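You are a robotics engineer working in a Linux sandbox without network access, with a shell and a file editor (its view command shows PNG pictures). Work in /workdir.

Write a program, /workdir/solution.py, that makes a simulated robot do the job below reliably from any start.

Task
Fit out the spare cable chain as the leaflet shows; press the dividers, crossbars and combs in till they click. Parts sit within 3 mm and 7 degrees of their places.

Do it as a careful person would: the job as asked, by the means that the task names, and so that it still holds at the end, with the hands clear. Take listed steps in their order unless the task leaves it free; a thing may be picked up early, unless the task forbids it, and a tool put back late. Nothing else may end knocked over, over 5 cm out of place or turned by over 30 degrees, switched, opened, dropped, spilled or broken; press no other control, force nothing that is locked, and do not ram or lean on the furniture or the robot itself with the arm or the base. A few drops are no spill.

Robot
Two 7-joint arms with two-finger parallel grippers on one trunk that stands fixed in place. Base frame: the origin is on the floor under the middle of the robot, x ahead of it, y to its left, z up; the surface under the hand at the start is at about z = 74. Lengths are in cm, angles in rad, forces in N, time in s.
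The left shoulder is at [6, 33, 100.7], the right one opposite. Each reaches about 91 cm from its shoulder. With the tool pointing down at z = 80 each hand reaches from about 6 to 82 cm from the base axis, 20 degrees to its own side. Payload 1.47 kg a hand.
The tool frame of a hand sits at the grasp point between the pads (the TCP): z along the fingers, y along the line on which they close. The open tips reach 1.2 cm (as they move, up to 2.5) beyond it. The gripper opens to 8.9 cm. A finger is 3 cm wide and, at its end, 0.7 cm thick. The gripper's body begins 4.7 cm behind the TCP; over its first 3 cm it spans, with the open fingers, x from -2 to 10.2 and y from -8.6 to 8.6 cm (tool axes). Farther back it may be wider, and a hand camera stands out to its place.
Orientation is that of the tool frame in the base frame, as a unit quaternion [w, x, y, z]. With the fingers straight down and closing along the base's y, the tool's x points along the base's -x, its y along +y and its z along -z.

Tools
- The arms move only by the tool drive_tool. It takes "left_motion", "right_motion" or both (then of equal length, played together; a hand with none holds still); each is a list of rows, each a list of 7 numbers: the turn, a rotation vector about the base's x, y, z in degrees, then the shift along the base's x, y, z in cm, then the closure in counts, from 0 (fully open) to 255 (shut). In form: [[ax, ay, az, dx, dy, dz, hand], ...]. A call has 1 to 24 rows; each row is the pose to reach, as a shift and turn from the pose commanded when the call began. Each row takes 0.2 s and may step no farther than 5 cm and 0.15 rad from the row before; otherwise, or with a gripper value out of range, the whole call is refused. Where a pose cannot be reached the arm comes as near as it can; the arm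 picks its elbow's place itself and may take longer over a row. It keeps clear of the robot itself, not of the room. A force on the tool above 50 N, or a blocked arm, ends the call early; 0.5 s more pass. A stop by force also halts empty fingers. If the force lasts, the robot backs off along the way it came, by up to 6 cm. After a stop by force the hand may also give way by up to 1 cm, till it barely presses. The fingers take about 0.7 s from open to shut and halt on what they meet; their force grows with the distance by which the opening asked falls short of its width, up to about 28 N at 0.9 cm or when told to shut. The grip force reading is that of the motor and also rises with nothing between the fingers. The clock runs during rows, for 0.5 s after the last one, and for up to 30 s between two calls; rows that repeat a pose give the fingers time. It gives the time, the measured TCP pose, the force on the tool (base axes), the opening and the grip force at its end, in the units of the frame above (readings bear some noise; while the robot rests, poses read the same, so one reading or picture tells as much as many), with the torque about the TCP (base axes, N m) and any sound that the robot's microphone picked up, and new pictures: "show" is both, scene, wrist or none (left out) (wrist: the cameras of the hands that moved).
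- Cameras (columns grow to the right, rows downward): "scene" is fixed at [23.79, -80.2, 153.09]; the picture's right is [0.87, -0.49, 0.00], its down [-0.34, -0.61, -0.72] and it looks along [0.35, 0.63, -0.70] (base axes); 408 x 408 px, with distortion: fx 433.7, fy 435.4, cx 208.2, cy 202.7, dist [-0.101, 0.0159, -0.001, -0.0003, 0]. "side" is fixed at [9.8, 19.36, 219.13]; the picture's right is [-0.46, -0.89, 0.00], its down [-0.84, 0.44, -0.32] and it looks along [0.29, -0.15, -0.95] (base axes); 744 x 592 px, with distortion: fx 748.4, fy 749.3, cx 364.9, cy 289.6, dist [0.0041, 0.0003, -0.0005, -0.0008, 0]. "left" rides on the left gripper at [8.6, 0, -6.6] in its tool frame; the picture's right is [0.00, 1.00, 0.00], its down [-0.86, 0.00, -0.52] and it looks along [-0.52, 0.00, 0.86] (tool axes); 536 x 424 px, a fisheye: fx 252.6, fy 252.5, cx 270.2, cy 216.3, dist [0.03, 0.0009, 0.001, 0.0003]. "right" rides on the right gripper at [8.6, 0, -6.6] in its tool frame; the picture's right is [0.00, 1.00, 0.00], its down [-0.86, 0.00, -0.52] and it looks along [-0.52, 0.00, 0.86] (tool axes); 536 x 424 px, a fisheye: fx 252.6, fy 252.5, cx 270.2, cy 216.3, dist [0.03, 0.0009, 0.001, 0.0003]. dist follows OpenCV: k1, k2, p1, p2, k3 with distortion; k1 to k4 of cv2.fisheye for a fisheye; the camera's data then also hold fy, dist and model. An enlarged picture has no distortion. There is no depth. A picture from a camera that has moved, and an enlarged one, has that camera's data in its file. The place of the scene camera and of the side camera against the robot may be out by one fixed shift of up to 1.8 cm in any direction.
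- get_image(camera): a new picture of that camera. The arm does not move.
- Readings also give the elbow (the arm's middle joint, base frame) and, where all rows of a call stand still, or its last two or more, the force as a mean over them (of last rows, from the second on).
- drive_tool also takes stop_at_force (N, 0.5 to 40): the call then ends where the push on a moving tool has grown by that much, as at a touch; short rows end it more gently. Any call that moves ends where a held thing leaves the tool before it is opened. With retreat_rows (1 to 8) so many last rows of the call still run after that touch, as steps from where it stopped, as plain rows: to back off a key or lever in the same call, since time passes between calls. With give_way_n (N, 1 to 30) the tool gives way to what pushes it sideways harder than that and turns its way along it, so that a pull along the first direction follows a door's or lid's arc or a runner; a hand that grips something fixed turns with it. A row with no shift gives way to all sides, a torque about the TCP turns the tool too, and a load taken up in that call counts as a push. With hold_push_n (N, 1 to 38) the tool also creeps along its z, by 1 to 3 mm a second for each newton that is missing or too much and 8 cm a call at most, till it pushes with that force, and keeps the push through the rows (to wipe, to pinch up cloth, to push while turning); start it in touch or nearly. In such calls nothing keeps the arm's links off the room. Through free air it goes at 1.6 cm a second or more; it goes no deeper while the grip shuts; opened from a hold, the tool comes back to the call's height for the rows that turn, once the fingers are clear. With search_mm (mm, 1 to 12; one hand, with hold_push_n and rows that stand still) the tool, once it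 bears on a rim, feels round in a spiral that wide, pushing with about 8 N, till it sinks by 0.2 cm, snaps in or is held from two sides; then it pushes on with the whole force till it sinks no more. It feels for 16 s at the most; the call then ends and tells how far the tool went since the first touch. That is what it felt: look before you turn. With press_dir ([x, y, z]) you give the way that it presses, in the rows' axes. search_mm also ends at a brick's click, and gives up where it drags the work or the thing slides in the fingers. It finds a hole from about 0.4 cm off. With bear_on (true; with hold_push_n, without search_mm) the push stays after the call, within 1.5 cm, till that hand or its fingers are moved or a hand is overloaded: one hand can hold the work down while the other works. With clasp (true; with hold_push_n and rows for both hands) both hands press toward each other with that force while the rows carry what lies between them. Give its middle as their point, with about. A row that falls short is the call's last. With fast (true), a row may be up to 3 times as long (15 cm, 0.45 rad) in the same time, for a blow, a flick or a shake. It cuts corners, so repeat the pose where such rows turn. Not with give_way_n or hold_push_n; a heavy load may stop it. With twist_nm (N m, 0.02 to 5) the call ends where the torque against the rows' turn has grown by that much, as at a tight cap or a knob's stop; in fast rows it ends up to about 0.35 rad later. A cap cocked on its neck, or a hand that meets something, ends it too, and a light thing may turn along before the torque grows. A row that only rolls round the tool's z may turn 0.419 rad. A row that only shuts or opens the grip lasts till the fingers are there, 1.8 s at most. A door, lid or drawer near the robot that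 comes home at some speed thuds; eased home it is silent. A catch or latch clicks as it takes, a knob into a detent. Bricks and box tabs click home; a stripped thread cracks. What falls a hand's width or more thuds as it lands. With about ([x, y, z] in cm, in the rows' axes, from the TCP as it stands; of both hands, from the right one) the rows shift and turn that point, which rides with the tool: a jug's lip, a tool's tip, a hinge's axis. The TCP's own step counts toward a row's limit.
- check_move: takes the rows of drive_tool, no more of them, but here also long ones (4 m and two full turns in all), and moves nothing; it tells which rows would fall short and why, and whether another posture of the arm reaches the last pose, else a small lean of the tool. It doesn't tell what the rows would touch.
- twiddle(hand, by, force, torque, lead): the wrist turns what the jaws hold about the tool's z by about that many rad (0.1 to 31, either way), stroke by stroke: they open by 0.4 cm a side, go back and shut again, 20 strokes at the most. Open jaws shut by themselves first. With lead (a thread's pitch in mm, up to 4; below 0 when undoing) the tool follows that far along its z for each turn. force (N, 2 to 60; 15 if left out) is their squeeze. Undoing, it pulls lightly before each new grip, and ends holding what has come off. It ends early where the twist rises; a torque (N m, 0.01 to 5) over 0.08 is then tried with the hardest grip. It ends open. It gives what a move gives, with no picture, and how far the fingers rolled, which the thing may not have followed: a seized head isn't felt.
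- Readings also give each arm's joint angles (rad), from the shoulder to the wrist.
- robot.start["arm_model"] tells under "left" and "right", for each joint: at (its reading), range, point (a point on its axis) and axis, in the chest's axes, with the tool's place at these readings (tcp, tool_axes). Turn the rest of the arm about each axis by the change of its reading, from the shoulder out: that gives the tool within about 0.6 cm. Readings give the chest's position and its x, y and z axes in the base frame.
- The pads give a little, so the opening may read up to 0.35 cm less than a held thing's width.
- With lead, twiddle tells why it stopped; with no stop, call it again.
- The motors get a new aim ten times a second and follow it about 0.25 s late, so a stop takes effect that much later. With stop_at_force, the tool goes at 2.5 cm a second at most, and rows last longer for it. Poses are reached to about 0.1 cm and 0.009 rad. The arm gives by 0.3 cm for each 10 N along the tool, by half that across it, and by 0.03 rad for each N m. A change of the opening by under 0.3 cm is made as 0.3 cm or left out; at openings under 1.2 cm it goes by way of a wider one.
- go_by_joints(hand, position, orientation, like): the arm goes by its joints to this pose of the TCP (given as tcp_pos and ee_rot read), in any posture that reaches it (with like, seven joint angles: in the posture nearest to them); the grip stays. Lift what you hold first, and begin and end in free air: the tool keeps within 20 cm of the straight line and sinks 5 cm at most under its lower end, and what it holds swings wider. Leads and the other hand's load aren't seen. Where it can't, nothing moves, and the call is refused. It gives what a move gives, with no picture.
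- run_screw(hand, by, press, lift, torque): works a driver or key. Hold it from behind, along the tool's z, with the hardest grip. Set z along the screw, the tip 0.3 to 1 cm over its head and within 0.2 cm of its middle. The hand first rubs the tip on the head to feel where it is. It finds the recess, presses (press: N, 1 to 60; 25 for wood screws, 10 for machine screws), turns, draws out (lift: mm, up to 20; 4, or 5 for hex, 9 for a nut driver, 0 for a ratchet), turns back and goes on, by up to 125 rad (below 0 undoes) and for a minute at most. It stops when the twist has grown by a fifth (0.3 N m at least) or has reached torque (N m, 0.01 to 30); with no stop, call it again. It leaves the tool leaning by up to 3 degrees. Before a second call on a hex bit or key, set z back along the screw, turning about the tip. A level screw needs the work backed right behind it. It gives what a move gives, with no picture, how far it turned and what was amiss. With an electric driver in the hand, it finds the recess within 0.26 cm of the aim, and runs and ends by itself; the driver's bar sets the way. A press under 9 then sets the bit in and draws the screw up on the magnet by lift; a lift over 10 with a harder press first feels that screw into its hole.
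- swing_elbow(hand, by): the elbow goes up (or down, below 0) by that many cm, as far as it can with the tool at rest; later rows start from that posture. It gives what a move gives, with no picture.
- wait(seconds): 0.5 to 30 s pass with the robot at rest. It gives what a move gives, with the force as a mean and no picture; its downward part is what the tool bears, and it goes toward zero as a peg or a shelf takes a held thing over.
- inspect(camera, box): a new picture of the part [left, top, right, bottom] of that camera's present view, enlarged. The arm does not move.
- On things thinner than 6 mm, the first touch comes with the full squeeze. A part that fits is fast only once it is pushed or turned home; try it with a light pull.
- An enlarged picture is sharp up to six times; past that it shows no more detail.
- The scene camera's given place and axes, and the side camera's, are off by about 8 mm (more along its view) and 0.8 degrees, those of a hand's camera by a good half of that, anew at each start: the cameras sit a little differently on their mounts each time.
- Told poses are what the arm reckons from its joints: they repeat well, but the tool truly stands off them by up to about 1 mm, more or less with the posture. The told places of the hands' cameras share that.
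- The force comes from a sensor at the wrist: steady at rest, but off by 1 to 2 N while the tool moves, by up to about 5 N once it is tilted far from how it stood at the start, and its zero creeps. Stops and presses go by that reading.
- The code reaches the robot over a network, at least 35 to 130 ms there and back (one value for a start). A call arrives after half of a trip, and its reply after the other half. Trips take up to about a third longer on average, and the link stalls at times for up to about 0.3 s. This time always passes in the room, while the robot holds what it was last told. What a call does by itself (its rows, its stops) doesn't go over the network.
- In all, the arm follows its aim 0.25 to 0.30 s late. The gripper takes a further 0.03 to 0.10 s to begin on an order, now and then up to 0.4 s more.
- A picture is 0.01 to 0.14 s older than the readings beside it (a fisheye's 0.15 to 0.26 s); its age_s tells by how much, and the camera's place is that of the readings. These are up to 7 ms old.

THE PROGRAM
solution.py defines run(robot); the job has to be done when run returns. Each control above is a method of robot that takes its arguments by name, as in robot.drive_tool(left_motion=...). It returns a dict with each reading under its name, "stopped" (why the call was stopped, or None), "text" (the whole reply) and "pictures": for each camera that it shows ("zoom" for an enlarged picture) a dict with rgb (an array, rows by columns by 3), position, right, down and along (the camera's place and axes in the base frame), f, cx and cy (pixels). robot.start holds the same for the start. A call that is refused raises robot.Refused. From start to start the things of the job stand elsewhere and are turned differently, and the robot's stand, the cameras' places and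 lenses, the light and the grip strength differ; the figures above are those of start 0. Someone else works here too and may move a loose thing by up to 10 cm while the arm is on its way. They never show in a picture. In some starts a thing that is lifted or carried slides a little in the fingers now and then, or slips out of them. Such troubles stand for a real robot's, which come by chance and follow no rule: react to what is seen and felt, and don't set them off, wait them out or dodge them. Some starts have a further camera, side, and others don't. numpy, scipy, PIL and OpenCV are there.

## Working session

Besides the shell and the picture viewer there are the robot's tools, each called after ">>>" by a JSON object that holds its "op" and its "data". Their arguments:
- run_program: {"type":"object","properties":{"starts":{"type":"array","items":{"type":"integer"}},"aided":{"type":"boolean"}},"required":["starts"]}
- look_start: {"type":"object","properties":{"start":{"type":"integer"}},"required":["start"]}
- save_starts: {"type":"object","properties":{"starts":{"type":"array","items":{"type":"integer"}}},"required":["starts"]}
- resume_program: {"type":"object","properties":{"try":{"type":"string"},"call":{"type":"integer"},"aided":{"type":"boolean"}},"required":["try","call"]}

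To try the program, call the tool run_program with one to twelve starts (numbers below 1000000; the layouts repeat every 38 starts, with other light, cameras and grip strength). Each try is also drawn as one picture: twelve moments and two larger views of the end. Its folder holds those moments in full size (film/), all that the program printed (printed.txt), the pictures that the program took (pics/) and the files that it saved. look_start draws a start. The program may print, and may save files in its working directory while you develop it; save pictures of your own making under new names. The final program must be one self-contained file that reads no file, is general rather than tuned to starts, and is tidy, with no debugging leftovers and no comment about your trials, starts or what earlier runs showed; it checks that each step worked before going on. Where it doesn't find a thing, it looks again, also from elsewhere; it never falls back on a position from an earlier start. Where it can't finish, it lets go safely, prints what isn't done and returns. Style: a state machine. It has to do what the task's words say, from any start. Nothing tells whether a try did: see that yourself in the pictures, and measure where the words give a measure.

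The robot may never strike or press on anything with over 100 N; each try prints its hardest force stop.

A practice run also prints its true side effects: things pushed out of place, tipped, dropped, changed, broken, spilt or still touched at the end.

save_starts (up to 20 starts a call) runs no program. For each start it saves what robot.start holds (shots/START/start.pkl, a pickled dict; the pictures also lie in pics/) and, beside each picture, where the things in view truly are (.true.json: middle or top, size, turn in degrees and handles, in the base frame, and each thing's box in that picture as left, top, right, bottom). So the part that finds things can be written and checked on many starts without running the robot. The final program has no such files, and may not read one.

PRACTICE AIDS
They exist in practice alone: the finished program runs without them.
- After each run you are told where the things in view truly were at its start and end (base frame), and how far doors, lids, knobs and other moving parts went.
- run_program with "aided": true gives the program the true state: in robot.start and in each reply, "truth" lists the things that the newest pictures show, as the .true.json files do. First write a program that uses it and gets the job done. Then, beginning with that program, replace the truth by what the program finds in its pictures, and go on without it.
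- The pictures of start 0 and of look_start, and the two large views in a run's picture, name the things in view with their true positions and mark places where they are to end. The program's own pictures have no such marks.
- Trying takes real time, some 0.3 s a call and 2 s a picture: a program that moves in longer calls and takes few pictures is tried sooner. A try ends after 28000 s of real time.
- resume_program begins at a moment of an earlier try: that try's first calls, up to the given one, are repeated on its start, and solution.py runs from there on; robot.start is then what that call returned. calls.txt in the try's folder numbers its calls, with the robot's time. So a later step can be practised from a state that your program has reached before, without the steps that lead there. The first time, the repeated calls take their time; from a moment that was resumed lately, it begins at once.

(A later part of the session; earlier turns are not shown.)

```bash
cd /workdir; cat src/e_world.py
```

```text
# ---------------------------------------------------------------------------
# What stands and lies on the table
# ---------------------------------------------------------------------------
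TABLE = 74.0
AREA = np.array([[24.0, -66.0], [102.0, 68.0]])     # corners of the table's top
PLANAR = [0.002, 0.002, 0.2, 1.5, 1.5, 0.05]        # play of a thing that stands on it
PATCH_CELL = 0.25


class Kind:
    """A sort of thing. rests: the ways in which it lies on a flat top."""

    def __init__(self, name, shape, colour, count, rests=()):
        self.name, self.shape, self.colour, self.count, self.rests = name, shape, colour, count, rests


DIVIDERS = Kind("divider", DIVIDER, "grey", 4, [turn(X, 97), turn(Y, 90)])
SHELVES = Kind("shelf", SHELF, "yellow", 2, [np.eye(4)])
CROSSBARS = Kind("crossbar", CROSSBAR, "blue", 5, [np.eye(4), turn(Y, 180), turn(Y, 90)])
COMBS = Kind("comb", COMB, "orange", 2, [turn(Y, 90)])
PARTS = (SHELVES, COMBS, CROSSBARS, DIVIDERS)
FIXTURES = (Kind("leaflet", LEAFLET, None, 1), Kind("divider holder", DIVIDER_HOLDER, "wood", 1),
            Kind("comb holder", COMB_HOLDER, "wood", 1))


class Thing:
    def __init__(self, kind, T):
        self.kind, self.shape, self.T = kind, kind.shape, T
        self.seat = None        # once it is fitted
        self.setbacks = 0

    @property
    def place(self):
        return self.T[:3, 3]


class Relief:
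    """A height map of some bodies on the table."""
    CELL = 0.15

    def __init__(self, bodies, table):
        self.heights = np.full(np.ceil((AREA[1] - AREA[0]) / self.CELL).astype(int)[::-1], table, np.float32)
        self.grown = {0: self.heights}
        for shape, T in bodies:
            for corners, faces in zip(shape.solids, shape.faces):
                tops = faces @ inverse(T)
                tops = tops[tops[:, 2] > 0.1]
                tops = -tops / tops[:, 2:3]
                corners = apply(T, corners)
                slopes = np.c_[tops[:, :2] * self.CELL, tops[:, :2] @ AREA[0] + tops[:, 3]]
                paint(self.heights, (corners[:, :2] - AREA[0]) / self.CELL,
                      np.vstack([slopes, [0, 0, corners[:, 2].max()]]))

    def clearance(self, points, margin=0.0):
        """How high the points lie over whatever is within margin of them sideways."""
        cells = round(margin / self.CELL)
        if cells not in self.grown:
            disc = cv2.getStructuringElement(cv2.MORPH_ELLIPSE, (2 * cells + 1,) * 2)
            self.grown[cells] = cv2.dilate(self.heights, disc)
        rows, columns = self.heights.shape
        u, v = (np.clip((points[..., k] - (AREA[0, k] - self.CELL / 2)) / self.CELL, 0, n - 1).astype(np.int32)
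                for k, n in ((0, columns), (1, rows)))
        return points[..., 2] - self.grown[cells].take(v * columns + u)

    def settled(self, shape, poses):
        """The poses, raised or lowered till the shape rests on the relief."""
        poses = poses.copy()
        poses[:, 2, 3] -= self.clearance(apply(poses, shape.skin(shape.radius / 3))).min(1)
        return poses


def patches(views, colour, height, least):
    """The patches of a colour in the plane at that height, as arrays of points, the largest first."""
    xs, ys = (np.arange(a, b, PATCH_CELL) for a, b in AREA.T)
    grid = np.stack(np.broadcast_arrays(xs[:, None], ys, height), -1)
    tinted, seen = np.zeros((2, *grid.shape[:2]))
    for view in views:
        reach = view.on_plane(box((0, view.size[0]), (0, view.size[1]), 0)[:, :2], height)[:, :2]
        low, high = (np.maximum((bound - AREA[0]) / PATCH_CELL, 0).astype(int) for bound in (reach.min(0), reach.max(0)))
        part = np.s_[low[0]:high[0], low[1]:high[1]]
        if grid[part].size:
            shown = view.shows(grid[part])
            tinted[part] += shown * sample(view.tint(colour), view.project(grid[part]))
            seen[part] += shown
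    mask = cv2.morphologyEx((tinted > 0.4 * seen + 0.01).astype(np.uint8), cv2.MORPH_OPEN, np.ones((2, 2), np.uint8))
    count, labels = cv2.connectedComponents(cv2.dilate(mask, np.ones((3, 3), np.uint8)))
    labels *= mask
    sizes = np.bincount(labels.ravel(), minlength=count) * PATCH_CELL ** 2
    return [grid[labels == k] for k in 1 + np.argsort(-sizes[1:]) if sizes[k] >= least]


def rectangle(points, sides):
    """The pose of the rectangle (sides along its x and y) that covers most of the points, and their area."""
    best = (0, None)
    size = np.round(np.array(sides) / PATCH_CELL).astype(int)
    for T in turn(Z, np.arange(-90, 90, 2.0)):
        flat = (points @ T[:3, :3])[:, :2]
        low = flat.min(0)
        bins = [np.arange(a, b + 2 * PATCH_CELL, PATCH_CELL) for a, b in zip(low, flat.max(0))]
        counts = np.histogram2d(*flat.T, bins)[0].astype(np.float32)
        covered = cv2.boxFilter(counts, -1, tuple(map(int, size[::-1])), normalize=False, borderType=cv2.BORDER_CONSTANT)
        if covered.max() > best[0]:
            middle = np.argwhere(covered >= 0.998 * covered.max()).mean(0)
            best = covered.max(), T @ shift(low + (middle + 0.25) * PATCH_CELL, 0)
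    return best[1], best[0] * PATCH_CELL ** 2


class World:
    def __init__(self):
        self.chain = None
        self.things = []

    @property
    def table(self):
        return TABLE if self.chain is None else self.chain[2, 3]

    def of(self, kind):
        return [thing for thing in self.things if thing.kind is kind]

    def bodies(self, skip=None, near=None, within=0.0):
        found = [(thing.shape, thing.T) for thing in self.things if thing is not skip]
        if self.chain is not None:
            found += [(CHAIN_FLOOR, self.chain), (CHAIN_WALLS, self.chain)]
        return [(shape, T) for shape, T in found
                if near is None or np.linalg.norm(T[:3, 3] - near) < shape.radius + within]

    def relief(self, skip=None):
        return Relief(self.bodies(skip), self.table)

    def best_views(self, views, shape, T, scale, count, skip=None, slack=1.5):
        """Cuts of the views that show most of the shape at T."""
        points = apply(T, shape.skin(shape.radius / 3))
        blockers = self.bodies(skip, T[:3, 3], shape.radius + 12)
        rated = []
        for view in sorted(views, key=lambda v: -v.holds(v.project(points)).mean())[:count + 3]:
            cut = view.cut(T[:3, 3], shape.radius + slack, scale, blockers)
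            if cut:
                share = cut.shows(points, 0.5).mean()
                rated.append((share, share * view.scale(T[:3, 3]) ** 0.5 * unit(view.eye - T[:3, 3])[2], cut))
        return [cut for share, _, cut in sorted(rated, key=lambda r: -r[1]) if share > 0.2][:count]

    def update(self, views):
        """Check what is known against views of (part of) the table, and look for what is missing."""
        if self.chain is None and not self.find_chain(views):
            return
        self.things = [thing for thing in self.things if thing.seat is not None or self.confirm(thing, views)]
        for kind in FIXTURES:
            if not self.of(kind):
                self.find_fixture(kind, views)
        for least in (0.7, 0.5):
            for kind in PARTS:
                while len(self.of(kind)) < kind.count and self.find_parts(kind, views, least):
                    pass

    def confirm(self, thing, views):
        """Whether the thing may still be where it was."""
        shape = thing.shape
        cuts = self.best_views(views, shape, thing.T, 14, 2, thing)
        points = apply(thing.T, shape.skin(shape.radius / 3))
        if not cuts or cuts[0].shows(points, 0.5).mean() < 0.6:
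            return True
        spread = [0.1] * 3 + [0.3] * 3 if thing.kind.rests else PLANAR
        fit = fit_edges(shape, thing.T, cuts, (0.4, 0.25, 0.15, 0.1), belief(thing.T, spread), 0.1)
        if fit.score > 0.5 and apart(shape, fit.T, thing.T) > 0.4:
            thing.T = fit.T
        return fit.score > 0.5

    def find_chain(self, views):
        for patch in patches([view.reduced(0.4) for view in views], "black", TABLE + 2.5, 150):
            guess, area = rectangle(patch, (11.6, 40.7))
            if area > 0.6 * len(patch) * PATCH_CELL ** 2:
                guess = shift(0, 0, TABLE) @ guess
                cuts = self.best_views(views, CHAIN_FLOOR, guess, 12, 6)
                fits = []
                for start in guess @ pose(pos=[[-1, 0, 0], [0, 0, 0], [1, 0, 0]]):
                    walled = [cut.reduced(1, [(CHAIN_WALLS, start)]) for cut in cuts]
                    fits.append(fit_edges(CHAIN_FLOOR, start, walled, (1.2, 0.8, 0.5, 0.3, 0.15, 0.1),
                                          belief(start, PLANAR[:5] + [0.2]), 0.05))
                fit = max(fits, key=lambda f: f.score)
                if fit.score > 0.35:
                    self.chain = fit.T
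                    return True
        return False

    def find_fixture(self, kind, views):
        shape, guesses = kind.shape, []
        if kind.colour:
            sides = np.ptp(shape.corners, axis=0)[:2]
            small = [view.reduced(0.4, self.bodies()) for view in views]
            for patch in patches(small, kind.colour, self.table + 1.3, 0.5 * sides.prod()):
                T, area = rectangle(patch, sides)
                if area > 0.55 * sides.prod():
                    guesses += list(shift(0, 0, self.table) @ T @ shape.alike)
        else:
            spots = [[x, y, self.table] for x in np.arange(80, 102, 1.5) for y in np.arange(-30, 35, 2.0)]
            grid = (pose(pos=spots)[:, None] @ turn(Z, np.arange(-21, 22, 3.0))).reshape(-1, 4, 4)
            cuts = self.best_views(views, shape, shift(np.mean(spots, 0)), 3, 6, slack=15)
            guesses = search(shape, grid, cuts, PLANAR, None, 60, 3, 4.0) if cuts else []
        fits = [fit_edges(shape, T, self.best_views(views, shape, T, 10, 4), (0.8, 0.5, 0.3, 0.15, 0.1),
                          belief(T, PLANAR), 0.3) for T in guesses]
        fit = max(fits, key=lambda f: f.score, default=None)
        if fit and fit.score > (0.3 if kind.colour else 0.45):
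            self.things.append(Thing(kind, fit.T))
            self.things[-1].score = fit.score

    def find_parts(self, kind, views, least):
        """Fit the part to the patches of its colour that nothing known explains, and keep the fits
        that score at least that much. Tells whether there were any."""
        height = self.table + (2.2 if kind is SHELVES else 1.2)
        small = [view.reduced(0.5, [body for body in self.bodies() if body[0] is LEAFLET]) for view in views]
        taken = Relief([(thing.shape, thing.T) for thing in self.of(kind)], self.table - 1)
        smallest = 0.1 * kind.shape.radius ** 2
        rest = [patch[taken.clearance(patch, 0.9) > height - self.table + 0.5]
                for patch in patches(small, kind.colour, height, smallest)[:kind.count + 8]]
        ground, known = Ground(self), len(self.things)
        fits = [self.fit_patch(kind, patch, views, ground) for patch in rest if len(patch) * PATCH_CELL ** 2 > smallest]
        for fit in sorted(filter(None, fits), key=lambda f: -f.score):
            free = all(apart(kind.shape, fit.T, other.T) > 1.5 for other in self.of(kind))
            if DEBUG: print("   cand", kind.name, fit.T[:3, 3].round(1), "%.2f" % fit.score, fit.terms)
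            if fit.score > least and free and len(self.of(kind)) < kind.count:
                self.things.append(Thing(kind, fit.T))
                self.things[-1].score = fit.score
        return len(self.things) > known

    def fit_patch(self, kind, patch, views, ground):
        """The likeliest pose of a part on a patch: lying flat if that fits well, else leaning."""
        shape, middle = kind.shape, patch.mean(0)
        doubt = 0.15 + 0.5 * max(0.0, shape.radius - np.linalg.norm(patch - middle, axis=1).max())
        cuts = self.best_views(views, shape, shift(middle), 14, 3, slack=np.ptp(patch, axis=0).max() / 4 + doubt)
        if not cuts:
            return None
        tints = [cut.tint(kind.colour) for cut in cuts]
        rounds = [(np.repeat(turn(Z, np.arange(0, 360, 6.0)) @ rest, 30, 0), ground.fixed, 60) for rest in kind.rests]
        rounds.append((pose(Rotation.random(8000, RANDOM).as_matrix()), ground.whole, 200))
        best = None
        for turns, relief, keep in rounds:
            spots = middle + (patch[RANDOM.choice(len(patch), len(turns))] - middle) * RANDOM.random((len(turns), 1))
            guesses = relief.settled(shape, pose(pos=RANDOM.normal(spots, doubt)) @ turns)
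            for guess in search(shape, guesses, cuts[:2], [0.3] * 3 + [0.5] * 3, tints[:2], keep, 3, 1.5):
                fit = ground.fit(kind, guess, cuts, tints)
                best = fit if best is None or fit.score > best.score else best
            if best.score > 0.8:
                break
        return best


class Ground:
    """What a loose part may rest on: the fixtures, or these and the other parts."""

    def __init__(self, world, skip=None):
        loose = [thing.shape for thing in world.things if thing.kind in PARTS]
        self.fixed = Relief([body for body in world.bodies() if body[0] not in loose], world.table)
        self.whole = world.relief(skip)

    def unrest(self, shape, T):
        """By how much (cm) the shape at T sinks into the fixtures, or lacks support round its centre of mass."""
        points = apply(T, shape.skin(shape.radius / 8))
        ways = turn(Z, np.arange(0, 360, 30.0))[:, :3, 0]
        beyond = (points - apply(T, shape.middle)) @ ways.T > -0.1
        lacking = np.where(beyond, self.whole.clearance(points, 0.15)[:, None], 9).min(0).max()
        return max(lacking - 0.15, -np.percentile(self.fixed.clearance(points), 4) - 0.15, 0)

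    def fit(self, kind, guess, cuts, tints):
        """Refine a loose part's pose, both free and laid flat, and rate how well it fits and rests."""
        shape = kind.shape
        reaches = np.geomspace(0.35, 1.8 / max(cut.scale(guess[:3, 3]) for cut in cuts), 5)
        points = apply(guess, shape.skin(shape.radius / 3))
        level_ground = np.ptp(points[:, 2] - self.whole.clearance(points, 0.3)) < 0.1
        priors = [(belief(guess, [0.15] * 3 + [0.3] * 3), 0.15 if level_ground else 0.03)]
        for rank, rest in enumerate(kind.rests):
            ups = (rest @ shape.alike)[:, 2, :3] @ guess[:3, :3].T
            up = ups[ups[:, 2].argmax()]
            if angle(up, Z) < 35:
                level = turn(np.cross(up, Z), angle(up, Z))[:3, :3]
                flat = self.fixed.settled(shape, pose(level @ guess[:3, :3], guess[:3, 3])[None])[0]
                priors.append((belief(flat, [0.005, 0.005, 0.2, 0.5, 0.5, 0.05]), 0.05 * (rank > 0)))
        fits = []
        for prior, odds in priors:
            fit = fit_edges(shape, prior[0], cuts, reaches, prior, 0.05)
            colour = np.mean([colour_merit(shape, fit.T, cut, tint) for cut, tint in zip(cuts, tints)])
            fit.terms = np.round([fit.score, colour, self.unrest(shape, fit.T), odds], 2)
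            fit.score = 0.7 * fit.score + 0.3 * colour - 0.25 * min(self.unrest(shape, fit.T), 1) - odds
            fits.append(fit)
        return max(fits, key=lambda f: f.score)


DEBUG = False
```

```bash
cd /workdir; cat src/f_arm.py; cat hooks.py x_survey.py
```

```text
# ---------------------------------------------------------------------------
# The arms
# ---------------------------------------------------------------------------
class Setback(Exception):
    """A step did not work out; the job has to take stock."""


class Kinematics:
    REST = np.array([0, 0, 0, 1.8, 0, 1.2, 0.0])
    EASE = np.array([0.3, 0.3, 1.0, 0.3, 0.6, 0.3, 0.2])      # how much each joint should stay near its rest
    SPAN = 64.4                                               # from shoulder to wrist, at the most
    YIELD = 2 / np.array([1500, 1500, 1000, 1000, 1000, 800, 800])  # rad for each N m

    def __init__(self, model, chest):
        self.at = np.array(model["at"])
        self.low, self.high = np.array(model["range"]).T
        self.points = apply(chest, model["point"])
        self.axes = unit(model["axis"]) @ chest[:3, :3].T
        axes = np.array(model["tool_axes"])
        self.tool = chest @ frame(axes[2], axes[1], model["tcp"])
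        self.skew = np.array([np.cross(np.eye(3), axis) for axis in self.axes])
        self.shoulder = self.points[1]

    def forward(self, q):
        """Tool poses, and points on the joints' axes and these axes, for rows of joint angles."""
        q = (np.atleast_2d(q) - self.at)[..., None, None]
        steps = np.eye(3) + np.sin(q) * self.skew + (1 - np.cos(q)) * (self.skew @ self.skew)
        R, t = np.tile(np.eye(3), (len(q), 1, 1)), np.zeros((len(q), 3))
        points, axes = np.empty((2, len(q), 7, 3))
        for j in range(7):
            points[:, j], axes[:, j] = R @ self.points[j] + t, R @ self.axes[j]
            R = R @ steps[:, j]
            t = points[:, j] - R @ self.points[j]
        return pose(R, t) @ self.tool, points, axes

    def solve(self, goals, q, steps, relax=0.0):
        """Joint angles for the goals, starting from q, and which of them get there."""
        for k in range(steps):
            T, points, axes = self.forward(q)
            turned = Rotation.from_matrix(goals[:, :3, :3] @ T[:, :3, :3].transpose(0, 2, 1)).as_rotvec()
            error = np.c_[(goals - T)[:, :3, 3] / 30, turned]
            Jt = np.concatenate([np.cross(axes, T[:, None, :3, 3] - points) / 30, axes], 2)
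            J = Jt.transpose(0, 2, 1)
            drift = (relax * (k < steps - 8) * self.EASE * (self.REST - q))[..., None]
            step = (drift + Jt @ np.linalg.solve(J @ Jt + 1e-3 * np.eye(6), error[..., None] - J @ drift))[..., 0]
            step /= np.maximum(1, np.abs(step).max(1, keepdims=True) / 0.6)
            q = np.clip(q + step, self.low + 0.08, self.high - 0.08)
        return q, np.linalg.norm(error, axis=1) < 0.003

    def stretch(self, T):
        """How far from the shoulder the wrist has to be at least, with the tool at T."""
        line = T[..., :3, 3] - self.shoulder
        along = (line * T[..., :3, 2]).sum(-1)
        return np.hypot(along - 24.7, np.linalg.norm(np.cross(line, T[..., :3, 2]), axis=-1) - 7.6)

    def postures(self, paths):
        """For each path of tool poses the easiest joint angles to begin it with, and their strain
        (infinite where the path cannot be followed)."""
        seeds = np.array([self.REST + [a, 0.3, 0, 0, 0, 0, b] for a in (-0.5, 0.5) for b in (-2.2, 0, 2.2)])
        paths = np.repeat(paths, len(seeds), 0)
        first, good = self.solve(paths[:, 0], np.tile(seeds, (len(paths) // len(seeds), 1)), 32, 0.3)
        q, strain = first, 0
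        for k in range(paths.shape[1]):
            if k:
                before, (q, there) = q, self.solve(paths[:, k], q, 10)
                good &= there & (np.abs(q - before).max(1) < 1.2)
            good &= self.stretch(paths[:, k]) < self.SPAN
            cramped = np.maximum(0.35 - np.minimum(q - self.low, self.high - q), 0).sum(1)
            strain = np.maximum(strain, 0.3 * (((q - self.REST) * self.EASE) ** 2).sum(1) + 3 * cramped
                                + 0.1 * np.maximum(self.stretch(paths[:, k]) - self.SPAN + 4, 0) ** 2)
        strain = np.where(good, strain, np.inf).reshape(-1, len(seeds))
        return first.reshape(-1, len(seeds), 7)[np.arange(len(strain)), strain.argmin(1)], strain.min(1)

    def give(self, q, force):
        """The turn (rad) and shift (cm) by which the arm gives under a force (N) on the tool."""
        T, points, axes = (value[0] for value in self.forward(q))
        lever = np.cross(axes, T[:3, 3] - points)
        bend = self.YIELD * (lever @ force) / 100
        return np.r_[bend @ axes, bend @ lever]


class Link:
    """The line to the robot, with its latest readings and the clicks heard so far."""

    def __init__(self, robot):
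        self.robot, self.readings = robot, dict(robot.start)
        self.clicks, self.settled = 0, True

    def call(self, tool, **arguments):
        try:
            reply = getattr(self.robot, tool)(**arguments)
        except self.robot.Refused as refusal:
            raise Setback(f"{tool} was refused: {refusal}") from None
        self.readings.update(reply)
        self.settled = tool in ("wait", "inspect")
        self.clicks += sum(line.count("snap") + line.count("click") for line in reply["text"].splitlines()
                           if line.startswith("heard"))
        return reply

    def settle(self):
        if not self.settled:
            self.call("wait", seconds=0.5)


class Arm:
    def __init__(self, link, hand):
        self.link, self.hand = link, hand
        self.side = 1 if hand == "left" else -1
        start = link.readings
        self.joints = Kinematics(start["arm_model"][hand],
                                 pose(np.transpose(start["chest axes"]), start["chest position"]))
        self.lens = {key: start["pictures"][hand][key] for key in ("f", "cx", "cy")}
        self.frame_size = np.array(start["pictures"][hand]["rgb"].shape[1::-1])
        self.home = shift(36, 40 * self.side, 100) @ HALF_TURN @ DOWN
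        self.aim, self.closure = self.T, 0
        self.mount, self.white = MOUNT, None
        self.load = self.hold = self.pinch = None   # the part in the hand, its pose in the tool frame, and how it is held

    def reading(self, name):
        return np.array(self.link.readings[f"{self.hand}_{name}"], float)

    @property
    def T(self):
        return pose(Rotation.from_quat(np.roll(self.reading("ee_rot"), -1)).as_matrix(), self.reading("tcp_pos"))

    @property
    def q(self):
        return self.reading("joint angles")

    @property
    def opening(self):
        return float(self.reading("width"))

    def rows(self, poses):
        turns = Rotation.from_matrix(poses[:, :3, :3] @ self.aim[:3, :3].T).as_rotvec(degrees=True)
        return np.c_[turns, poses[:, :3, 3] - self.aim[:3, 3], [self.closure] * len(poses)].tolist()

    def move(self, goal, step=3.5, **options):
        """Go straight to the goal, at step cm a row. Tells why the move was stopped, if it was."""
        start = self.aim
        length, degrees = gap(start, goal)
        count = int(max(length / step, degrees / 7.5)) + 1
        poses = blend(start, goal, np.arange(1, count + 1) / count)
        for k in range(0, count, 24):
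            reply = self.link.call("drive_tool", **{f"{self.hand}_motion": self.rows(poses[k:k + 24])}, **options)
            self.aim = poses[k:k + 24][-1]
            if reply["stopped"]:
                line = (goal - start)[:3, 3]
                self.aim = blend(start, goal, (self.T - start)[:3, 3] @ line / (line @ line)) if length > 0.1 else self.T
                return reply["stopped"]
        return None

    def glide(self, goal, step=3.5):
        """Go straight to the goal through free air."""
        for _ in range(2):
            length, degrees = gap(self.aim, self.T)
            if length > 0.09 or degrees > 0.7:
                self.aim = self.T
            stopped = self.move(goal, step)
            length, degrees = gap(goal, self.T)
            if stopped:
                raise Setback(f"the {self.hand} arm was stopped: {stopped}")
            if length < 0.12 and degrees < 1:
                return
        if length > 0.4 or degrees > 2.5:
            raise Setback(f"the {self.hand} arm fell {length:.1f} cm and {degrees:.0f} degrees short")

    def swing(self, goal, q):
        """Go to the goal by the joints."""
        turned = Rotation.from_matrix(goal[:3, :3]).as_quat()
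        reply = self.link.call("go_by_joints", hand=self.hand, position=goal[:3, 3].tolist(),
                               orientation=np.roll(turned, 1).tolist(), like=q.tolist())
        self.aim = goal if gap(goal, self.T)[0] < 0.15 else self.T
        if reply["stopped"]:
            raise Setback(f"the {self.hand} arm was stopped: {reply['stopped']}")

    def jaws(self, opening):
        self.closure = int(np.clip(round((OPEN - opening) / PER_COUNT), 0, 255)) if opening > 0 else 255
        self.link.call("drive_tool", **{f"{self.hand}_motion": self.rows(np.array([self.aim] * 2))})

    def picture(self, box_):
        self.link.settle()
        picture = self.link.call("inspect", camera=self.hand, box=[int(edge) for edge in box_])["pictures"]["zoom"]
        blockers = gripper(self.T, self.opening) + ([(self.load.shape, self.T @ self.hold)] if self.load else [])
        return View(picture["rgb"], picture["f"], (picture["cx"], picture["cy"]), self.T @ self.mount, blockers,
                    self.white)

    def zoom(self, point, radius):
        """An enlarged picture of what lies within radius of the point."""
        local = apply(inverse(self.T @ self.mount), point)
        off_axis = np.radians(angle(local, Z))
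        middle = [self.lens["cx"], self.lens["cy"]] + unit(local[:2]) * self.lens["f"] * off_axis * (1 + 0.03 * off_axis ** 2)
        half = np.clip(self.lens["f"] * np.arctan(radius / np.linalg.norm(local)), 40, 190)
        middle = np.clip(middle, half + 1, self.frame_size - half - 1)
        return self.picture([*(middle - half), *(middle + half)])

    def calibrate(self):
        """Find the camera's mount from how the fingers look to it, against the bare table."""
        views, openings = [], []
        for opening, boxes in ((2.6, [(200, 240, 340, 380)]), (5.7, [(180, 215, 360, 395)]),
                               (OPEN, [(120, 250, 250, 380), (290, 250, 420, 380)])):
            self.jaws(opening)
            for box_ in boxes:
                view = self.picture(box_)
                views.append(View(view.rgb, view.f, view.centre, MOUNT))
                openings.append(self.opening)
        mount = calibrate(views, openings)
        if mount is not None:
            self.mount = mount
        return mount is not None
import pickle,time,sys,traceback
np.set_printoptions(precision=2,suppress=True,linewidth=220)
cv2.setNumThreads(1)
LOG=open('log.txt','w')
def log(*a): print(*a,file=LOG,flush=True)
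_call=Link.call; NCALL=[0]; NPIC=[0]
def call(self,tool,**a):
    NCALL[0]+=1
    try: r=_call(self,tool,**a)
    except Setback as e: log('#%d'%NCALL[0],tool,'REFUSED',e); raise
    h=a.get('hand') or a.get('camera') or ('left' if 'left_motion' in a else 'right' if 'right_motion' in a else None)
    extra=[t for t in r['text'].split('\n') if t and not t.startswith(('left','right','chest','time_s','truth','stopped'))]
    R=self.readings
    if tool=='inspect': NPIC[0]+=1; log('#%d'%NCALL[0],'pic',h,a['box'])
    elif h: log('#%d'%NCALL[0],'%.0f'%R['time_s'],tool[:5],h[0],len(a.get(h+'_motion',[])),{k:v for k,v in a.items() if k not in('hand','position','orientation','like','left_motion','right_motion')} or '',R[h+'_tcp_pos'],'F',R[h+'_force'],'w',R[h+'_width'],R[h+'_grip_force'],(r['stopped'] or '')[:110],*extra)
    elif extra: log('#%d'%NCALL[0],tool,*extra)
    return r
Link.call=call
def packv(v): return dict(rgb=cv2.imencode('.png',v.rgb)[1],f=v.f,centre=v.centre,T=v.T,white=v.white,tool=getattr(v,'tool',None))
_picture=Arm.picture
def picture(self,b):
    v=_picture(self,b); v.tool=(self.T,self.opening,self.hand,NCALL[0],self.load and self.load.kind.name,self.hold); return v
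Arm.picture=picture
def run(robot):
    L=Link(robot); arms=[Arm(L,h) for h in HANDS]; V=[]; truth={}
    def spot(a,x,y,t):
        T=HALF_TURN@turn(Y,t)@DOWN; T[:3,3]=np.array([x,y*a.side,113])-T[:3,:3]@MOUNT[:3,3]; return T
    def go(a,T):
        q,s=a.joints.postures(np.array([[T]])); log('strain',s,q); a.swing(T,q[0])
    go(arms[1],arms[1].home)
    for a in arms:
        vs=[]
        for k,(x,y,t) in enumerate(((60,42,12),(76,42,22),(76,14,22),(60,14,12),(43,14,9),(43,42,9))):
            go(a,spot(a,x,y,t))
            if k==0: log('cal',a.calibrate(),untwist(inverse(MOUNT)@a.mount))
            for b in ((85,15,315,245),(225,15,455,245)):
                vs.append(a.picture(b))
                for t in L.readings.get('truth') or []: truth[(t['name'],tuple(t.get('centre',())))]=t
        go(a,a.home)
        a.white=table_colour([v.rgb for v in vs])
        for v in vs: v.white=a.white
        V+=vs
    st={k:v for k,v in robot.start.items() if k!='pictures'}
    pickle.dump(dict(views=[packv(v) for v in V],truth=list(truth.values()),start=st),open('survey2.pkl','wb'))
```

```bash
cd /workdir; cat src/g_plan.py
```

```text
# ---------------------------------------------------------------------------
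# Planning grasps. A grasp is the pose of the tool in the part's frame.
# ---------------------------------------------------------------------------
SAFE = 15.0         # over the table the tool may swing about
HOVER = 9.0         # how far before a grasp the hand stops to look


class Pinch:
    """A way to close the jaws on a part: along one of its axes, between low and high, with the
    pads on the patches (boxes that are flat across that axis), in contact over at least that spread."""

    def __init__(self, shape, axis, low, high, patches_, step, cost=0.0, spread=0.25):
        self.shape, self.axis, self.step, self.cost, self.spread = shape, np.eye(3)[axis], step, cost, spread
        self.width, self.middle = high - low, (low + high) / 2
        grids = [np.meshgrid(*[np.linspace(a, b, int((b - a) / 0.16) + 1 + (b > a)) for a, b in zip(p.min(0), p.max(0))])
                 for p in patches_]
        self.contacts = np.vstack([np.stack(grid, -1).reshape(-1, 3) for grid in grids]) + self.middle * self.axis
        skin = shape.skin(0.3)
        self.juts = skin[np.abs(skin[:, axis] - self.middle) > self.width / 2 + 0.02]

    def rate(self, grasps):
        """How deep the pads bite, how widely the contact is spread, and the cost of that."""
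        x, _, z = np.moveaxis(apply(inverse(grasps).astype(np.float32), self.contacts), 2, 0)
        depth = tip_of(self.width) - 0.12 - z
        covered = (np.abs(x) < 1.35) & (depth > 0) & (depth < 3.7)
        count = np.maximum(covered.sum(1), 1)
        bite = (depth * covered).max(1)
        spread = np.sqrt(sum((covered * (v - ((v * covered).sum(1) / count)[:, None]) ** 2).sum(1) for v in (x, z)) / count)
        return bite, spread, self.cost + 0.5 / (spread + 0.01) + 0.4 / (np.minimum(bite, 1.2) + 0.01)

    @cached_property
    def grasps(self):
        """All usable grasps of this kind, with their bites, spreads and costs."""
        found = []
        for R in turn(self.axis, np.arange(0, 360, 15.0)) @ frame(np.roll(self.axis, 1), self.axis):
            x, _, z = (self.contacts @ R[:3, :3]).T
            places = []
            for offset in self.step * np.arange(np.ceil((x.min() - 1) / self.step), (x.max() + 1) / self.step):
                top = z[np.abs(x - offset) < 1.35].min(initial=99)
                places += [(offset, self.middle, top + depth - tip_of(self.width))
                           for depth in (0.26, 0.36, 0.5, 0.62, 0.75, 0.9, 1.05, 1.25, 1.6, 1.95, 2.3, 2.7)]
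            grasps = R @ pose(pos=places)
            bite, spread, cost = self.rate(grasps)
            jx, _, jz = np.moveaxis(apply(inverse(grasps), self.juts), 2, 0)
            good = ~((np.abs(jx) < 1.75) & (jz < tip_of(self.width) + 0.15)).any(1) & (bite > 0.12) & (spread > self.spread)
            good &= apply(inverse(grasps), self.shape.corners)[..., 2].min(1) > -4.2
            found += [(grasps[good] @ flip, bite[good], spread[good], cost[good]) for flip in (np.eye(4), HALF_TURN)]
        return [np.concatenate(column) for column in zip(*found)]


def both_ends(make):
    return [make(1), make(-1)]


PINCHES = {
    DIVIDERS: [Pinch(DIVIDER, 0, -1.3, 1.3, [box(0, 0.4, (-1.2, 2.2)), box(0, 1.2, (-1.6, -1.3))], 0.3),
               Pinch(DIVIDER, 1, -0.2, 0.2, [box(2.6, 0, (-1.3, 0.4)),
                                             *both_ends(lambda s: box((s * 0.7, s * 1.3), 0, (0.5, 2.2)))], 0.3),
               Pinch(DIVIDER, 1, -0.6, 0.6, [box(2.6, 0, (-1.6, -1.3))], 0.3, 0.5),
               Pinch(DIVIDER, 2, -2.2, 2.2, both_ends(lambda s: box((s * 0.76, s * 0.9), 0.4, 0)), 0.25, 0.3, 0.7)],
    SHELVES: [Pinch(SHELF, 0, -1.2, 1.2, [box(0, 3.0, 0.4)], 0.4),
              Pinch(SHELF, 2, -0.2, 0.2, [box(2.4, 3.0, 0)], 0.6, 0.5)],
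    CROSSBARS: [Pinch(CROSSBAR, 0, -1.1, 1.1, [box(0, 11.6, (0, 0.7))], 0.7),
                Pinch(CROSSBAR, 2, 0, 0.7, [box(2.2, 8.4, 0)], 1.0, 0.5)],
    COMBS: [Pinch(COMB, 0, -0.6, 0.6, [box(0, 8.8, (-1.3, -0.1)),
                                       *[box(0, (y - 0.1, y + 0.1), (0.1, 1.9)) for y in 1.3 * np.arange(-3, 4)]], 0.45),
            Pinch(COMB, 2, -1.9, 1.9, [box(0.88, 6.0, 0)], 0.35)],
}
SEATS = {
    DIVIDERS: [shift(x, y, 2.75) @ turn(Z, 90) for y in (PITCH, -PITCH) for x in (DIVIDER_X, -DIVIDER_X)],
    SHELVES: [shift(0, y, 3.35) @ turn(Z, 90) for y in (PITCH, -PITCH)],
    CROSSBARS: [shift(0, k * PITCH, 5.1) @ turn(Z, 90) for k in range(-2, 3)],
    COMBS: [shift(0, y, 2.45) @ turn(Z, 90) for y in (COMB_Y, -COMB_Y)],
}
# The pinch by which a part is set in, and the most lean, the most offset and the least bite for that.
SETTING = {DIVIDERS: (1, 32, 0.5, 1.6), SHELVES: (0, 3, 0.12, 0.15), CROSSBARS: (0, 32, 1.6, 0.4), COMBS: (0, 32, 1.1, 1.4)}


def setting_cost(kind, pinch, grasps, bite, cost, slack=1.0):
    """What it costs to set a part in with these grasps; infinite where it won't do."""
    which, lean, offset, least = SETTING[kind]
    tips = grasps[:, :3, 3] + (tip_of(pinch.width) - bite[:, None] / 2) * grasps[:, :3, 2]
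    off = np.linalg.norm(tips[:, :2], axis=1)
    leaning = np.min([angle(grasps[:, :3, 2], -T[2, :3]) for T in kind.shape.alike], axis=0)
    good = (pinch is PINCHES[kind][which]) & (leaning < lean * slack) & (off < offset * slack) & (bite > least / slack)
    return np.where(good, cost + 0.06 * leaning + 0.8 * off, np.inf)


@lru_cache(maxsize=64)
def probes(opening):
    """Points on the gripper in groups, each with the margins (sideways, down) that it needs."""
    fine, coarse, tip = fingers(opening).skin(0.35), fingers(opening).skin(0.6), tip_of(opening)
    corners = fingers(opening).corners
    return [(corners[corners[:, 2] > tip - 0.45], 0.15, 0.02), (PALM.corners, 1.2, 0.6),
            (fine[fine[:, 2] > tip - 2.0], 0.15, 0.02), (coarse[coarse[:, 2] <= tip - 2.0], 0.3, 0.1),
            (PALM.skin(1.6), 1.2, 0.6)]


def fits_in(relief, poses, opening, room=0.0):
    """At which of the poses the gripper keeps clear of the relief, with that much room to spare sideways."""
    free = np.ones(len(poses), bool)
    for points, sideways, down in probes(round(opening, 1)):
        left = np.flatnonzero(free)
        for k in range(0, len(left), 500):
            some = left[k:k + 500]
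            free[some] = relief.clearance(apply(poses[some], points), sideways + room).min(1) > down
    return free


def back(T, length):
    return T @ shift(0, 0, -length)


def raised(T, height):
    return shift(0, 0, height) @ T


def hands_apart(giver, giver_width, taker, taker_width):
    """The least distance between two grippers while one takes over from the other."""
    least = np.inf
    for a, wide_a, b, wide_b in ((giver, giver_width, taker, taker_width), (taker, taker_width, giver, giver_width)):
        for opening, lengths in ((wide_b, (0,)), (wide_b + 1.0, (0, 1.5, 4))):
            points = np.vstack([group[0] for group in probes(round(opening, 1))[2:]])
            for length in lengths:
                local = apply(inverse(a) @ back(b, length), points)
                local = local[np.linalg.norm(local, axis=1) < 20]
                least = min(least, fingers(round(wide_a, 1)).distance(local).min(), PALM.distance(local).min() - 0.5)
    return least


class Pick:
    def __init__(self, arm, pinch, grasp, opening, q, cost, sequel):
        self.arm, self.pinch, self.grasp, self.opening, self.q = arm, pinch, grasp, opening, q
        self.cost, self.sequel = cost, sequel


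class Planner:
    """Plans for one part, in the world as it stands. seats: the places that are open to it."""

    def __init__(self, world, arms, thing, seats):
        self.world, self.arms, self.thing, self.kind, self.seats = world, arms, thing, thing.kind, seats
        self.relief = world.relief(thing)
        self.height = world.table + SAFE

    def other(self, arm):
        return self.arms[self.arms.index(arm) - 1]

    def over(self, arm, T):
        """The poses at a safe height above T, drawn in a little where the arm is stretched."""
        T = np.array(T)
        inward = unit((arm.joints.shoulder - T[..., :3, 3]) * [1, 1, 0])
        T[..., 2, 3] = np.maximum(T[..., 2, 3], self.height)
        T[..., :3, 3] += inward * np.clip(arm.joints.stretch(T) - arm.joints.SPAN + 3, 0, 5)[..., None]
        return T

    @staticmethod
    def cheapest(arm, paths, costs, batch=20, batches=4):
        """Of the paths that the arm can follow, the (index, cost, first joint angles) of the cheapest."""
        stretch = arm.joints.stretch(paths).max(1)
        guess = costs + np.where(stretch < arm.joints.SPAN, 0.1 * np.maximum(stretch - arm.joints.SPAN + 4, 0) ** 2, np.inf)
        order = np.argsort(guess)[:np.isfinite(guess).sum()]
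        first = np.unique(np.round(paths[order, 0, :3, :2].reshape(-1, 6) * 6), True, axis=0)[1]
        order = order[np.sort(first)]
        found = []
        for k in range(0, min(len(order), batch * batches), batch):
            some = order[k:k + batch]
            q, strain = arm.joints.postures(paths[some])
            found += [(j, costs[j] + s, angles) for j, s, angles in zip(some, strain, q) if np.isfinite(s)]
            if found:
                break
        return sorted(found, key=lambda entry: entry[1])

    def settings(self, arm, pinch, grasps, costs):
        """For each grasp the least cost of setting the part in with it, and the seat's pose for that."""
        best, seats = np.full(len(grasps), np.inf), np.zeros((len(grasps), 4, 4))
        usable = np.flatnonzero(np.isfinite(costs))
        for rank, seat in enumerate(self.seats if len(usable) else ()):
            for T in seat @ self.kind.shape.alike:
                tools = self.world.chain @ T @ grasps[usable]
                lifted = raised(tools, 2.0 * (self.kind is SHELVES))
                free = (tools[:, 2, 2] < -0.5) & (arm.joints.stretch(tools) < arm.joints.SPAN)
                for opening in (pinch.width, pinch.width + 0.6):
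                    free[free] = fits_in(self.relief, lifted[free], opening)
                if not free.any():
                    continue
                tools = tools[free]
                _, first, group = np.unique(np.round(tools[:, :3, :2].reshape(-1, 6) * 20), True, True, axis=0)
                paths = np.stack([self.over(arm, tools[first]), tools[first]], 1)
                total = costs[usable[free]] + arm.joints.postures(paths)[1][group.ravel()] + 0.02 * rank
                better = usable[free][total < best[usable[free]]]
                best[better], seats[better] = total[total < best[usable[free]]], T
            if np.isfinite(best).any() and self.kind is DIVIDERS and best.min() < 2:
                break
        return best, seats

    @lru_cache(maxsize=2)
    def takings(self, arm):
        """The pinch, and a choice of grasps with their costs, by which the arm could set the part in."""
        pinch = PINCHES[self.kind][SETTING[self.kind][0]]
        grasps, bite, _, cost = pinch.grasps
        costs, _ = self.settings(arm, pinch, grasps, setting_cost(self.kind, pinch, grasps, bite, cost))
        order = np.argsort(costs)[:np.isfinite(costs).sum()]
        return pinch, grasps[order], costs[order]

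    def passings(self, arm, pinch, grasps):
        """For each grasp the cost of passing the part on to the other arm, as far as a quick test tells,
        for each of the other's takings."""
        theirs, takings, costs = self.takings(self.other(arm))
        corners = fingers(round(pinch.width + 0.5, 1)).corners
        corners = np.vstack([corners[corners[:, 2] > tip_of(pinch.width) - 5], PALM.corners[16:32]])
        table = np.full((len(grasps), min(len(takings), 30)), np.inf)
        chosen = evenly(len(takings), 30) if len(takings) > 60 else np.arange(table.shape[1])
        for column, k in enumerate(chosen):
            open_angle = np.flatnonzero(grasps[:, :3, 2] @ takings[k, :3, 2] < 0.4)
            points = apply(inverse(takings[k]) @ grasps[open_angle], corners).reshape(-1, 3).astype(np.float32)
            distance = fingers(round(theirs.width + 0.5, 1)).distance(points).reshape(-1, len(corners)).min(1)
            table[open_angle, column] = np.where(distance > 0.25, costs[k] + 2 * np.maximum(0.6 - distance, 0), np.inf)
        return table, takings[chosen]

    def meeting(self, arm, grasp, taking):
        """Where the part changes hands: its pose, and the joint angles of giver and taker."""
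        taker = self.other(arm)
        across = unit(grasp[:3, 2] - taking[:3, 2]) * -arm.side
        between = grasp[:3, 2] + taking[:3, 2]
        between = between if np.linalg.norm(between) > 0.2 else -(grasp[:3, 0] + 0.5 * taking[:3, 0])
        own = frame(between - (between @ across) * across, across)
        turns = turn(Y, np.array([180, 160, 140, 120, 200, 100, 70, 40, 0, -40, -80, -120])) @ inverse(own)
        parts = np.concatenate([shift(x, 0, self.height + 3) @ turns for x in (44, 52)])
        giving = np.stack([parts @ grasp, back(parts @ grasp, 7)], 1)
        taken = np.stack([back(parts @ taking, 7), parts @ taking], 1)
        (q_giver, strain_giver), (q_taker, strain_taker) = arm.joints.postures(giving), taker.joints.postures(taken)
        costs = strain_giver + strain_taker
        for tools in (*giving.transpose(1, 0, 2, 3), *taken.transpose(1, 0, 2, 3)):
            costs[~fits_in(self.relief, raised(tools, -2.5), 5.0, 1.0)] = np.inf
        k = costs.argmin()
        return (parts[k], q_giver[k], q_taker[k]) if np.isfinite(costs[k]) else None

    def passing(self, arm, pinch, grasp, least=0.3):
        """How the other arm takes the part over: (cost, its pinch, its grasp, the meeting), or None."""
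        theirs = self.takings(self.other(arm))[0]
        table, takings = self.passings(arm, pinch, grasp[None])
        for k in np.argsort(table[0])[:min(8, np.isfinite(table).sum())]:
            if hands_apart(grasp, pinch.width, takings[k], theirs.width) > least:
                meeting = self.meeting(arm, grasp, takings[k])
                if meeting:
                    return table[0, k], theirs, takings[k], meeting
        return None

    def free_grasps(self, arm, pinch):
        """The grasps that the arm may get at where the part lies, with their openings and costs."""
        grasps, bite, _, cost = pinch.grasps
        tools = self.thing.T @ grasps
        chosen = np.flatnonzero((tools[:, 2, 2] < -0.3) & (arm.joints.stretch(tools) < arm.joints.SPAN))
        for length, opening in ((0, pinch.width + 0.5), (0, pinch.width), (1.5, pinch.width + 0.5), (4, pinch.width + 0.5)):
            chosen = chosen[fits_in(self.relief, back(tools[chosen], length), opening)]
        tools = tools[chosen]
        easy = fits_in(self.relief, tools, pinch.width + 0.8, 0.15)
        roomy = easy & fits_in(self.relief, tools, pinch.width + 1.3, 0.45)
        extra = 0.02 * angle(tools[:, :3, 2], -Z) + 1.0 * ~easy + 0.6 * ~roomy
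        return grasps[chosen], bite[chosen], cost[chosen], extra, pinch.width + 0.5 + 0.3 * easy + 0.5 * roomy

    def picks(self, arm, pinch):
        """The arm's best pick with that pinch for each sequel: set in, pass on, lay aside."""
        grasps, bite, firmness, extra, openings = self.free_grasps(arm, pinch)
        if not len(grasps):
            return
        tools = self.thing.T @ grasps
        paths = np.stack([self.over(arm, back(tools, HOVER)), back(tools, HOVER), tools,
                          self.over(arm, raised(tools, 7))], 1)
        sequels = {"set": lambda: self.settings(arm, pinch, grasps,
                                                setting_cost(self.kind, pinch, grasps, bite, 0 * firmness))[0],
                   "pass": lambda: 1.5 + self.passings(arm, pinch, grasps)[0].min(1, initial=np.inf),
                   "lay": lambda: 7.0 + 0.3 * np.linalg.norm(tools[:, :3, 3] - self.thing.place, axis=1)}
        for sequel, further in sequels.items():
            if sequel != "lay" and not self.seats:
                continue
            for k, cost, q in self.cheapest(arm, paths, firmness + extra + further())[:6]:
                if sequel != "pass" or self.passing(arm, pinch, grasps[k], 0.4):
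                    yield Pick(arm, pinch, grasps[k], openings[k], q, cost, sequel)
                    if sequel == "set" and cost < 4:
                        return
                    break

    def pick(self):
        found = [pick for arm in self.arms for pinch in PINCHES[self.kind] for pick in self.picks(arm, pinch)]
        return min(found, key=lambda pick: pick.cost, default=None)

    def laying(self, arm, grasp):
        """Where the arm lays the part aside: the part's pose there and the joint angles above it, or None."""
        shape, table = self.kind.shape, self.world.table
        spots = np.array([[x, y, table] for x in np.arange(34, 72, 2.0) for y in np.arange(-44, 45, 2.0)])
        ring = turn(Z, np.arange(0, 360, 10.0))[:, :3, 0]
        crowding = sum((self.relief.clearance(spots[:, None] + ring * r, 0.75) < -0.2).any(1) * weight
                       for r, weight in ((0, 99), (1.4, 99), (2.8, 99), (shape.radius - 1, 99), (shape.radius + 0.4, 99),
                                         (shape.radius + 1.8, 5), (shape.radius + 3.2, 2), (shape.radius + 4.6, 1)))
        costs = crowding + 0.06 * np.linalg.norm((spots - [40, 0, table]) * [1, 1.3, 0], axis=1)
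        for rests in (self.kind.rests, [self.thing.T * np.pad(np.ones((3, 3)), (0, 1)) + np.diag([0, 0, 0, 1])]):
            turns = turn(Z, np.arange(0, 360, 30.0))[:, None, None] @ np.array(rests)[:, None] @ shape.alike
            odds = np.broadcast_to(np.arange(len(rests))[:, None] * 3.0, turns.shape[:3]).ravel()
            turns = turns.reshape(-1, 4, 4)
            for k in np.argsort(costs)[:min(12, (costs < 99).sum()):3]:
                parts = self.relief.settled(shape, shift(spots[k]) @ turns)
                drop = np.full(len(parts), np.inf)
                for height in (1.2, 0.8, 0.5, 0.25, 0.1, 0.03):
                    drop[fits_in(self.relief, raised(parts, height) @ grasp, arm.pinch.width)
                         & fits_in(self.relief, raised(parts, height) @ grasp, arm.pinch.width + 1.0)] = height
                parts[:, 2, 3] += np.minimum(drop, 2)
                tools = parts @ grasp
                paths = np.stack([self.over(arm, tools), tools, back(tools, 4)], 1)
                for j, _, q in self.cheapest(arm, paths, odds + 5 * drop + 0.02 * angle(tools[:, :3, 2], -Z))[:1]:
                    return parts[j], q
        return None

    def lookout(self, arm, point, points, distance=26.0):
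        """Two poses side by side from which the arm's camera sees the points well, with the joint angles
        and the cost; or None."""
        sights = np.concatenate([[np.eye(4)]] + [turn(Z, np.arange(0, 360, 45.0)) @ turn(Y, lean) for lean in (18, 35, 50)])
        bodies = self.world.bodies(self.thing, point, 12)
        hidden = [np.any([shape.hides(apply(inverse(T), point + distance * sight[:3, 2]), apply(inverse(T), points), 0.3)
                          for shape, T in bodies] + [np.zeros(len(points), bool)], axis=0).mean() for sight in sights]
        cameras = (shift(point) @ sights @ shift(0, 0, distance))[:, None] @ turn(Z, np.arange(0, 360, 45.0)) @ DOWN
        tools = (cameras @ turn(X, -17) @ inverse(arm.mount)).reshape(-1, 4, 4)
        paths = np.stack([tools @ shift(0, s, 0) for s in (-4.5, 4.5)], 1)
        paths[..., 2, 3] += np.maximum(self.height - 1 - paths[..., 2, 3].min(1, keepdims=True), 0)
        costs = np.repeat(8 * np.array(hidden) + 0.03 * angle(sights[:, :3, 2], Z), 8) + 0.01 * angle(tools[:, :3, 2], -Z)
        for side in paths.transpose(1, 0, 2, 3):
            costs[~fits_in(self.relief, raised(side, -2), OPEN, 1.0)] = np.inf
        for k, cost, q in self.cheapest(arm, paths, costs)[:1]:
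            return paths[k], q, cost
        return None

    def draggings(self, arm):
        """Poses in which the arm's shut finger tips bear on top of the part, with their costs."""
        shape, T = self.kind.shape, self.thing.T
        own = Relief([(shape, T)], self.world.table - 5)
        skin = apply(T, shape.skin(0.7))
        spots = skin[(own.clearance(skin) > -0.1) & (np.linalg.norm(skin - apply(T, shape.middle), axis=1) < 0.6 * shape.radius)]
        spots = spots[evenly(len(spots), 12)]
        outward = unit((self.thing.place - arm.joints.shoulder) * [1, 1, 0])
        leans = np.concatenate([turn(np.cross(outward, Z), np.array([0, 15, 30, 45, 60]))]
                               + [turn(np.cross(way, Z), [15]) for way in turn(Z, [90, 180, 270])[:, :3, :3] @ outward])
        turns = (leans[:, None] @ turn(Z, np.arange(0, 360, 22.5)) @ DOWN).reshape(-1, 4, 4)
        tools = (pose(pos=spots)[:, None] @ turns @ shift(0, 0, -tip_of(0))).reshape(-1, 4, 4)
        tips = apply(tools, probes(0)[2][0])
        over = own.clearance(tips)
        tools[:, 2, 3] -= over.min(1)
        touching = over < over.min(1, keepdims=True) + 0.08
        centre = (tips * touching[..., None]).sum(1) / touching.sum(1)[:, None]
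        costs = (np.linalg.norm((centre - apply(T, shape.middle))[:, :2], axis=1) + 0.02 * angle(tools[:, :3, 2], -Z)
                 + 2 / touching.sum(1))
        good = (arm.joints.stretch(tools) < arm.joints.SPAN) & (over.min(1) < 2)
        good[good] = fits_in(self.relief, raised(tools[good], -0.1), 0)
        return tools[good], costs[good]

    def drag(self):
        """A way to slide the part, under a finger tip, to where it can be picked up: (arm, tool pose,
        shift, joint angles), or None."""
        shape, start = self.kind.shape, self.thing.T
        points = apply(start, shape.skin(0.4))
        sunk = np.minimum(self.relief.clearance(points, 0.15), 0)
        ends = []
        for way in turn(Z, np.arange(0, 360, 22.5))[:, :3, 0]:
            for length in np.arange(0.5, 24.1, 0.5):
                moved = points + length * way
                inside = (moved[:, :2] > AREA[0] + 6).all() and (moved[:, :2] < AREA[1] - 9).all()
                if not inside or np.percentile(self.relief.clearance(moved) - sunk, 1) < -0.2:
                    break
                if length in (1, 2, 3, 4.5, 6, 9, 12, 16, 20, 24):
                    ends.append(length * way)
        rated = []
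        for way in sorted(ends, key=np.linalg.norm):
            if rated and 0.15 * np.linalg.norm(way) + 2 > min(rated, key=lambda r: r[0])[0]:
                break
            self.thing.T = self.relief.settled(shape, (shift(way) @ start)[None])[0]
            self.thing.T[2, 3] = min(self.thing.T[2, 3], start[2, 3])
            ease = min((firmness + extra + 0.3 * np.maximum(arm.joints.stretch(self.thing.T @ grasps) - 58, 0)).min(initial=30)
                       for arm in self.arms for pinch in PINCHES[self.kind]
                       for grasps, _, firmness, extra, _ in [self.free_grasps(arm, pinch)])
            openness = self.relief.clearance(apply(self.thing.T, shape.skin(1.0)), 3.0).clip(None, 0).mean()
            rated.append((ease + 0.15 * np.linalg.norm(way) * (1 if ease < 30 else -0.5) - openness, way))
        self.thing.T = start
        options = [(arm, *self.draggings(arm)) for arm in self.arms]
        for _, way in sorted(rated, key=lambda r: r[0])[:15]:
            found = []
            for arm, tools, costs in options:
                free = np.ones(len(tools), bool)
                for share in np.linspace(0, 1, int(np.linalg.norm(way)) + 2)[1:]:
                    free[free] = fits_in(self.relief, shift(share * way) @ tools[free], 0)
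                tools, ends = tools[free], shift(way) @ tools[free]
                paths = np.stack([self.over(arm, back(tools, HOVER)), back(tools, HOVER), tools, ends, back(ends, 5)], 1)
                found += [(cost, arm, tools[k], q) for k, cost, q in self.cheapest(arm, paths, costs[free])[:1]]
            if found:
                _, arm, tool, q = min(found, key=lambda f: f[0])
                return arm, tool, way, q
        return None
```

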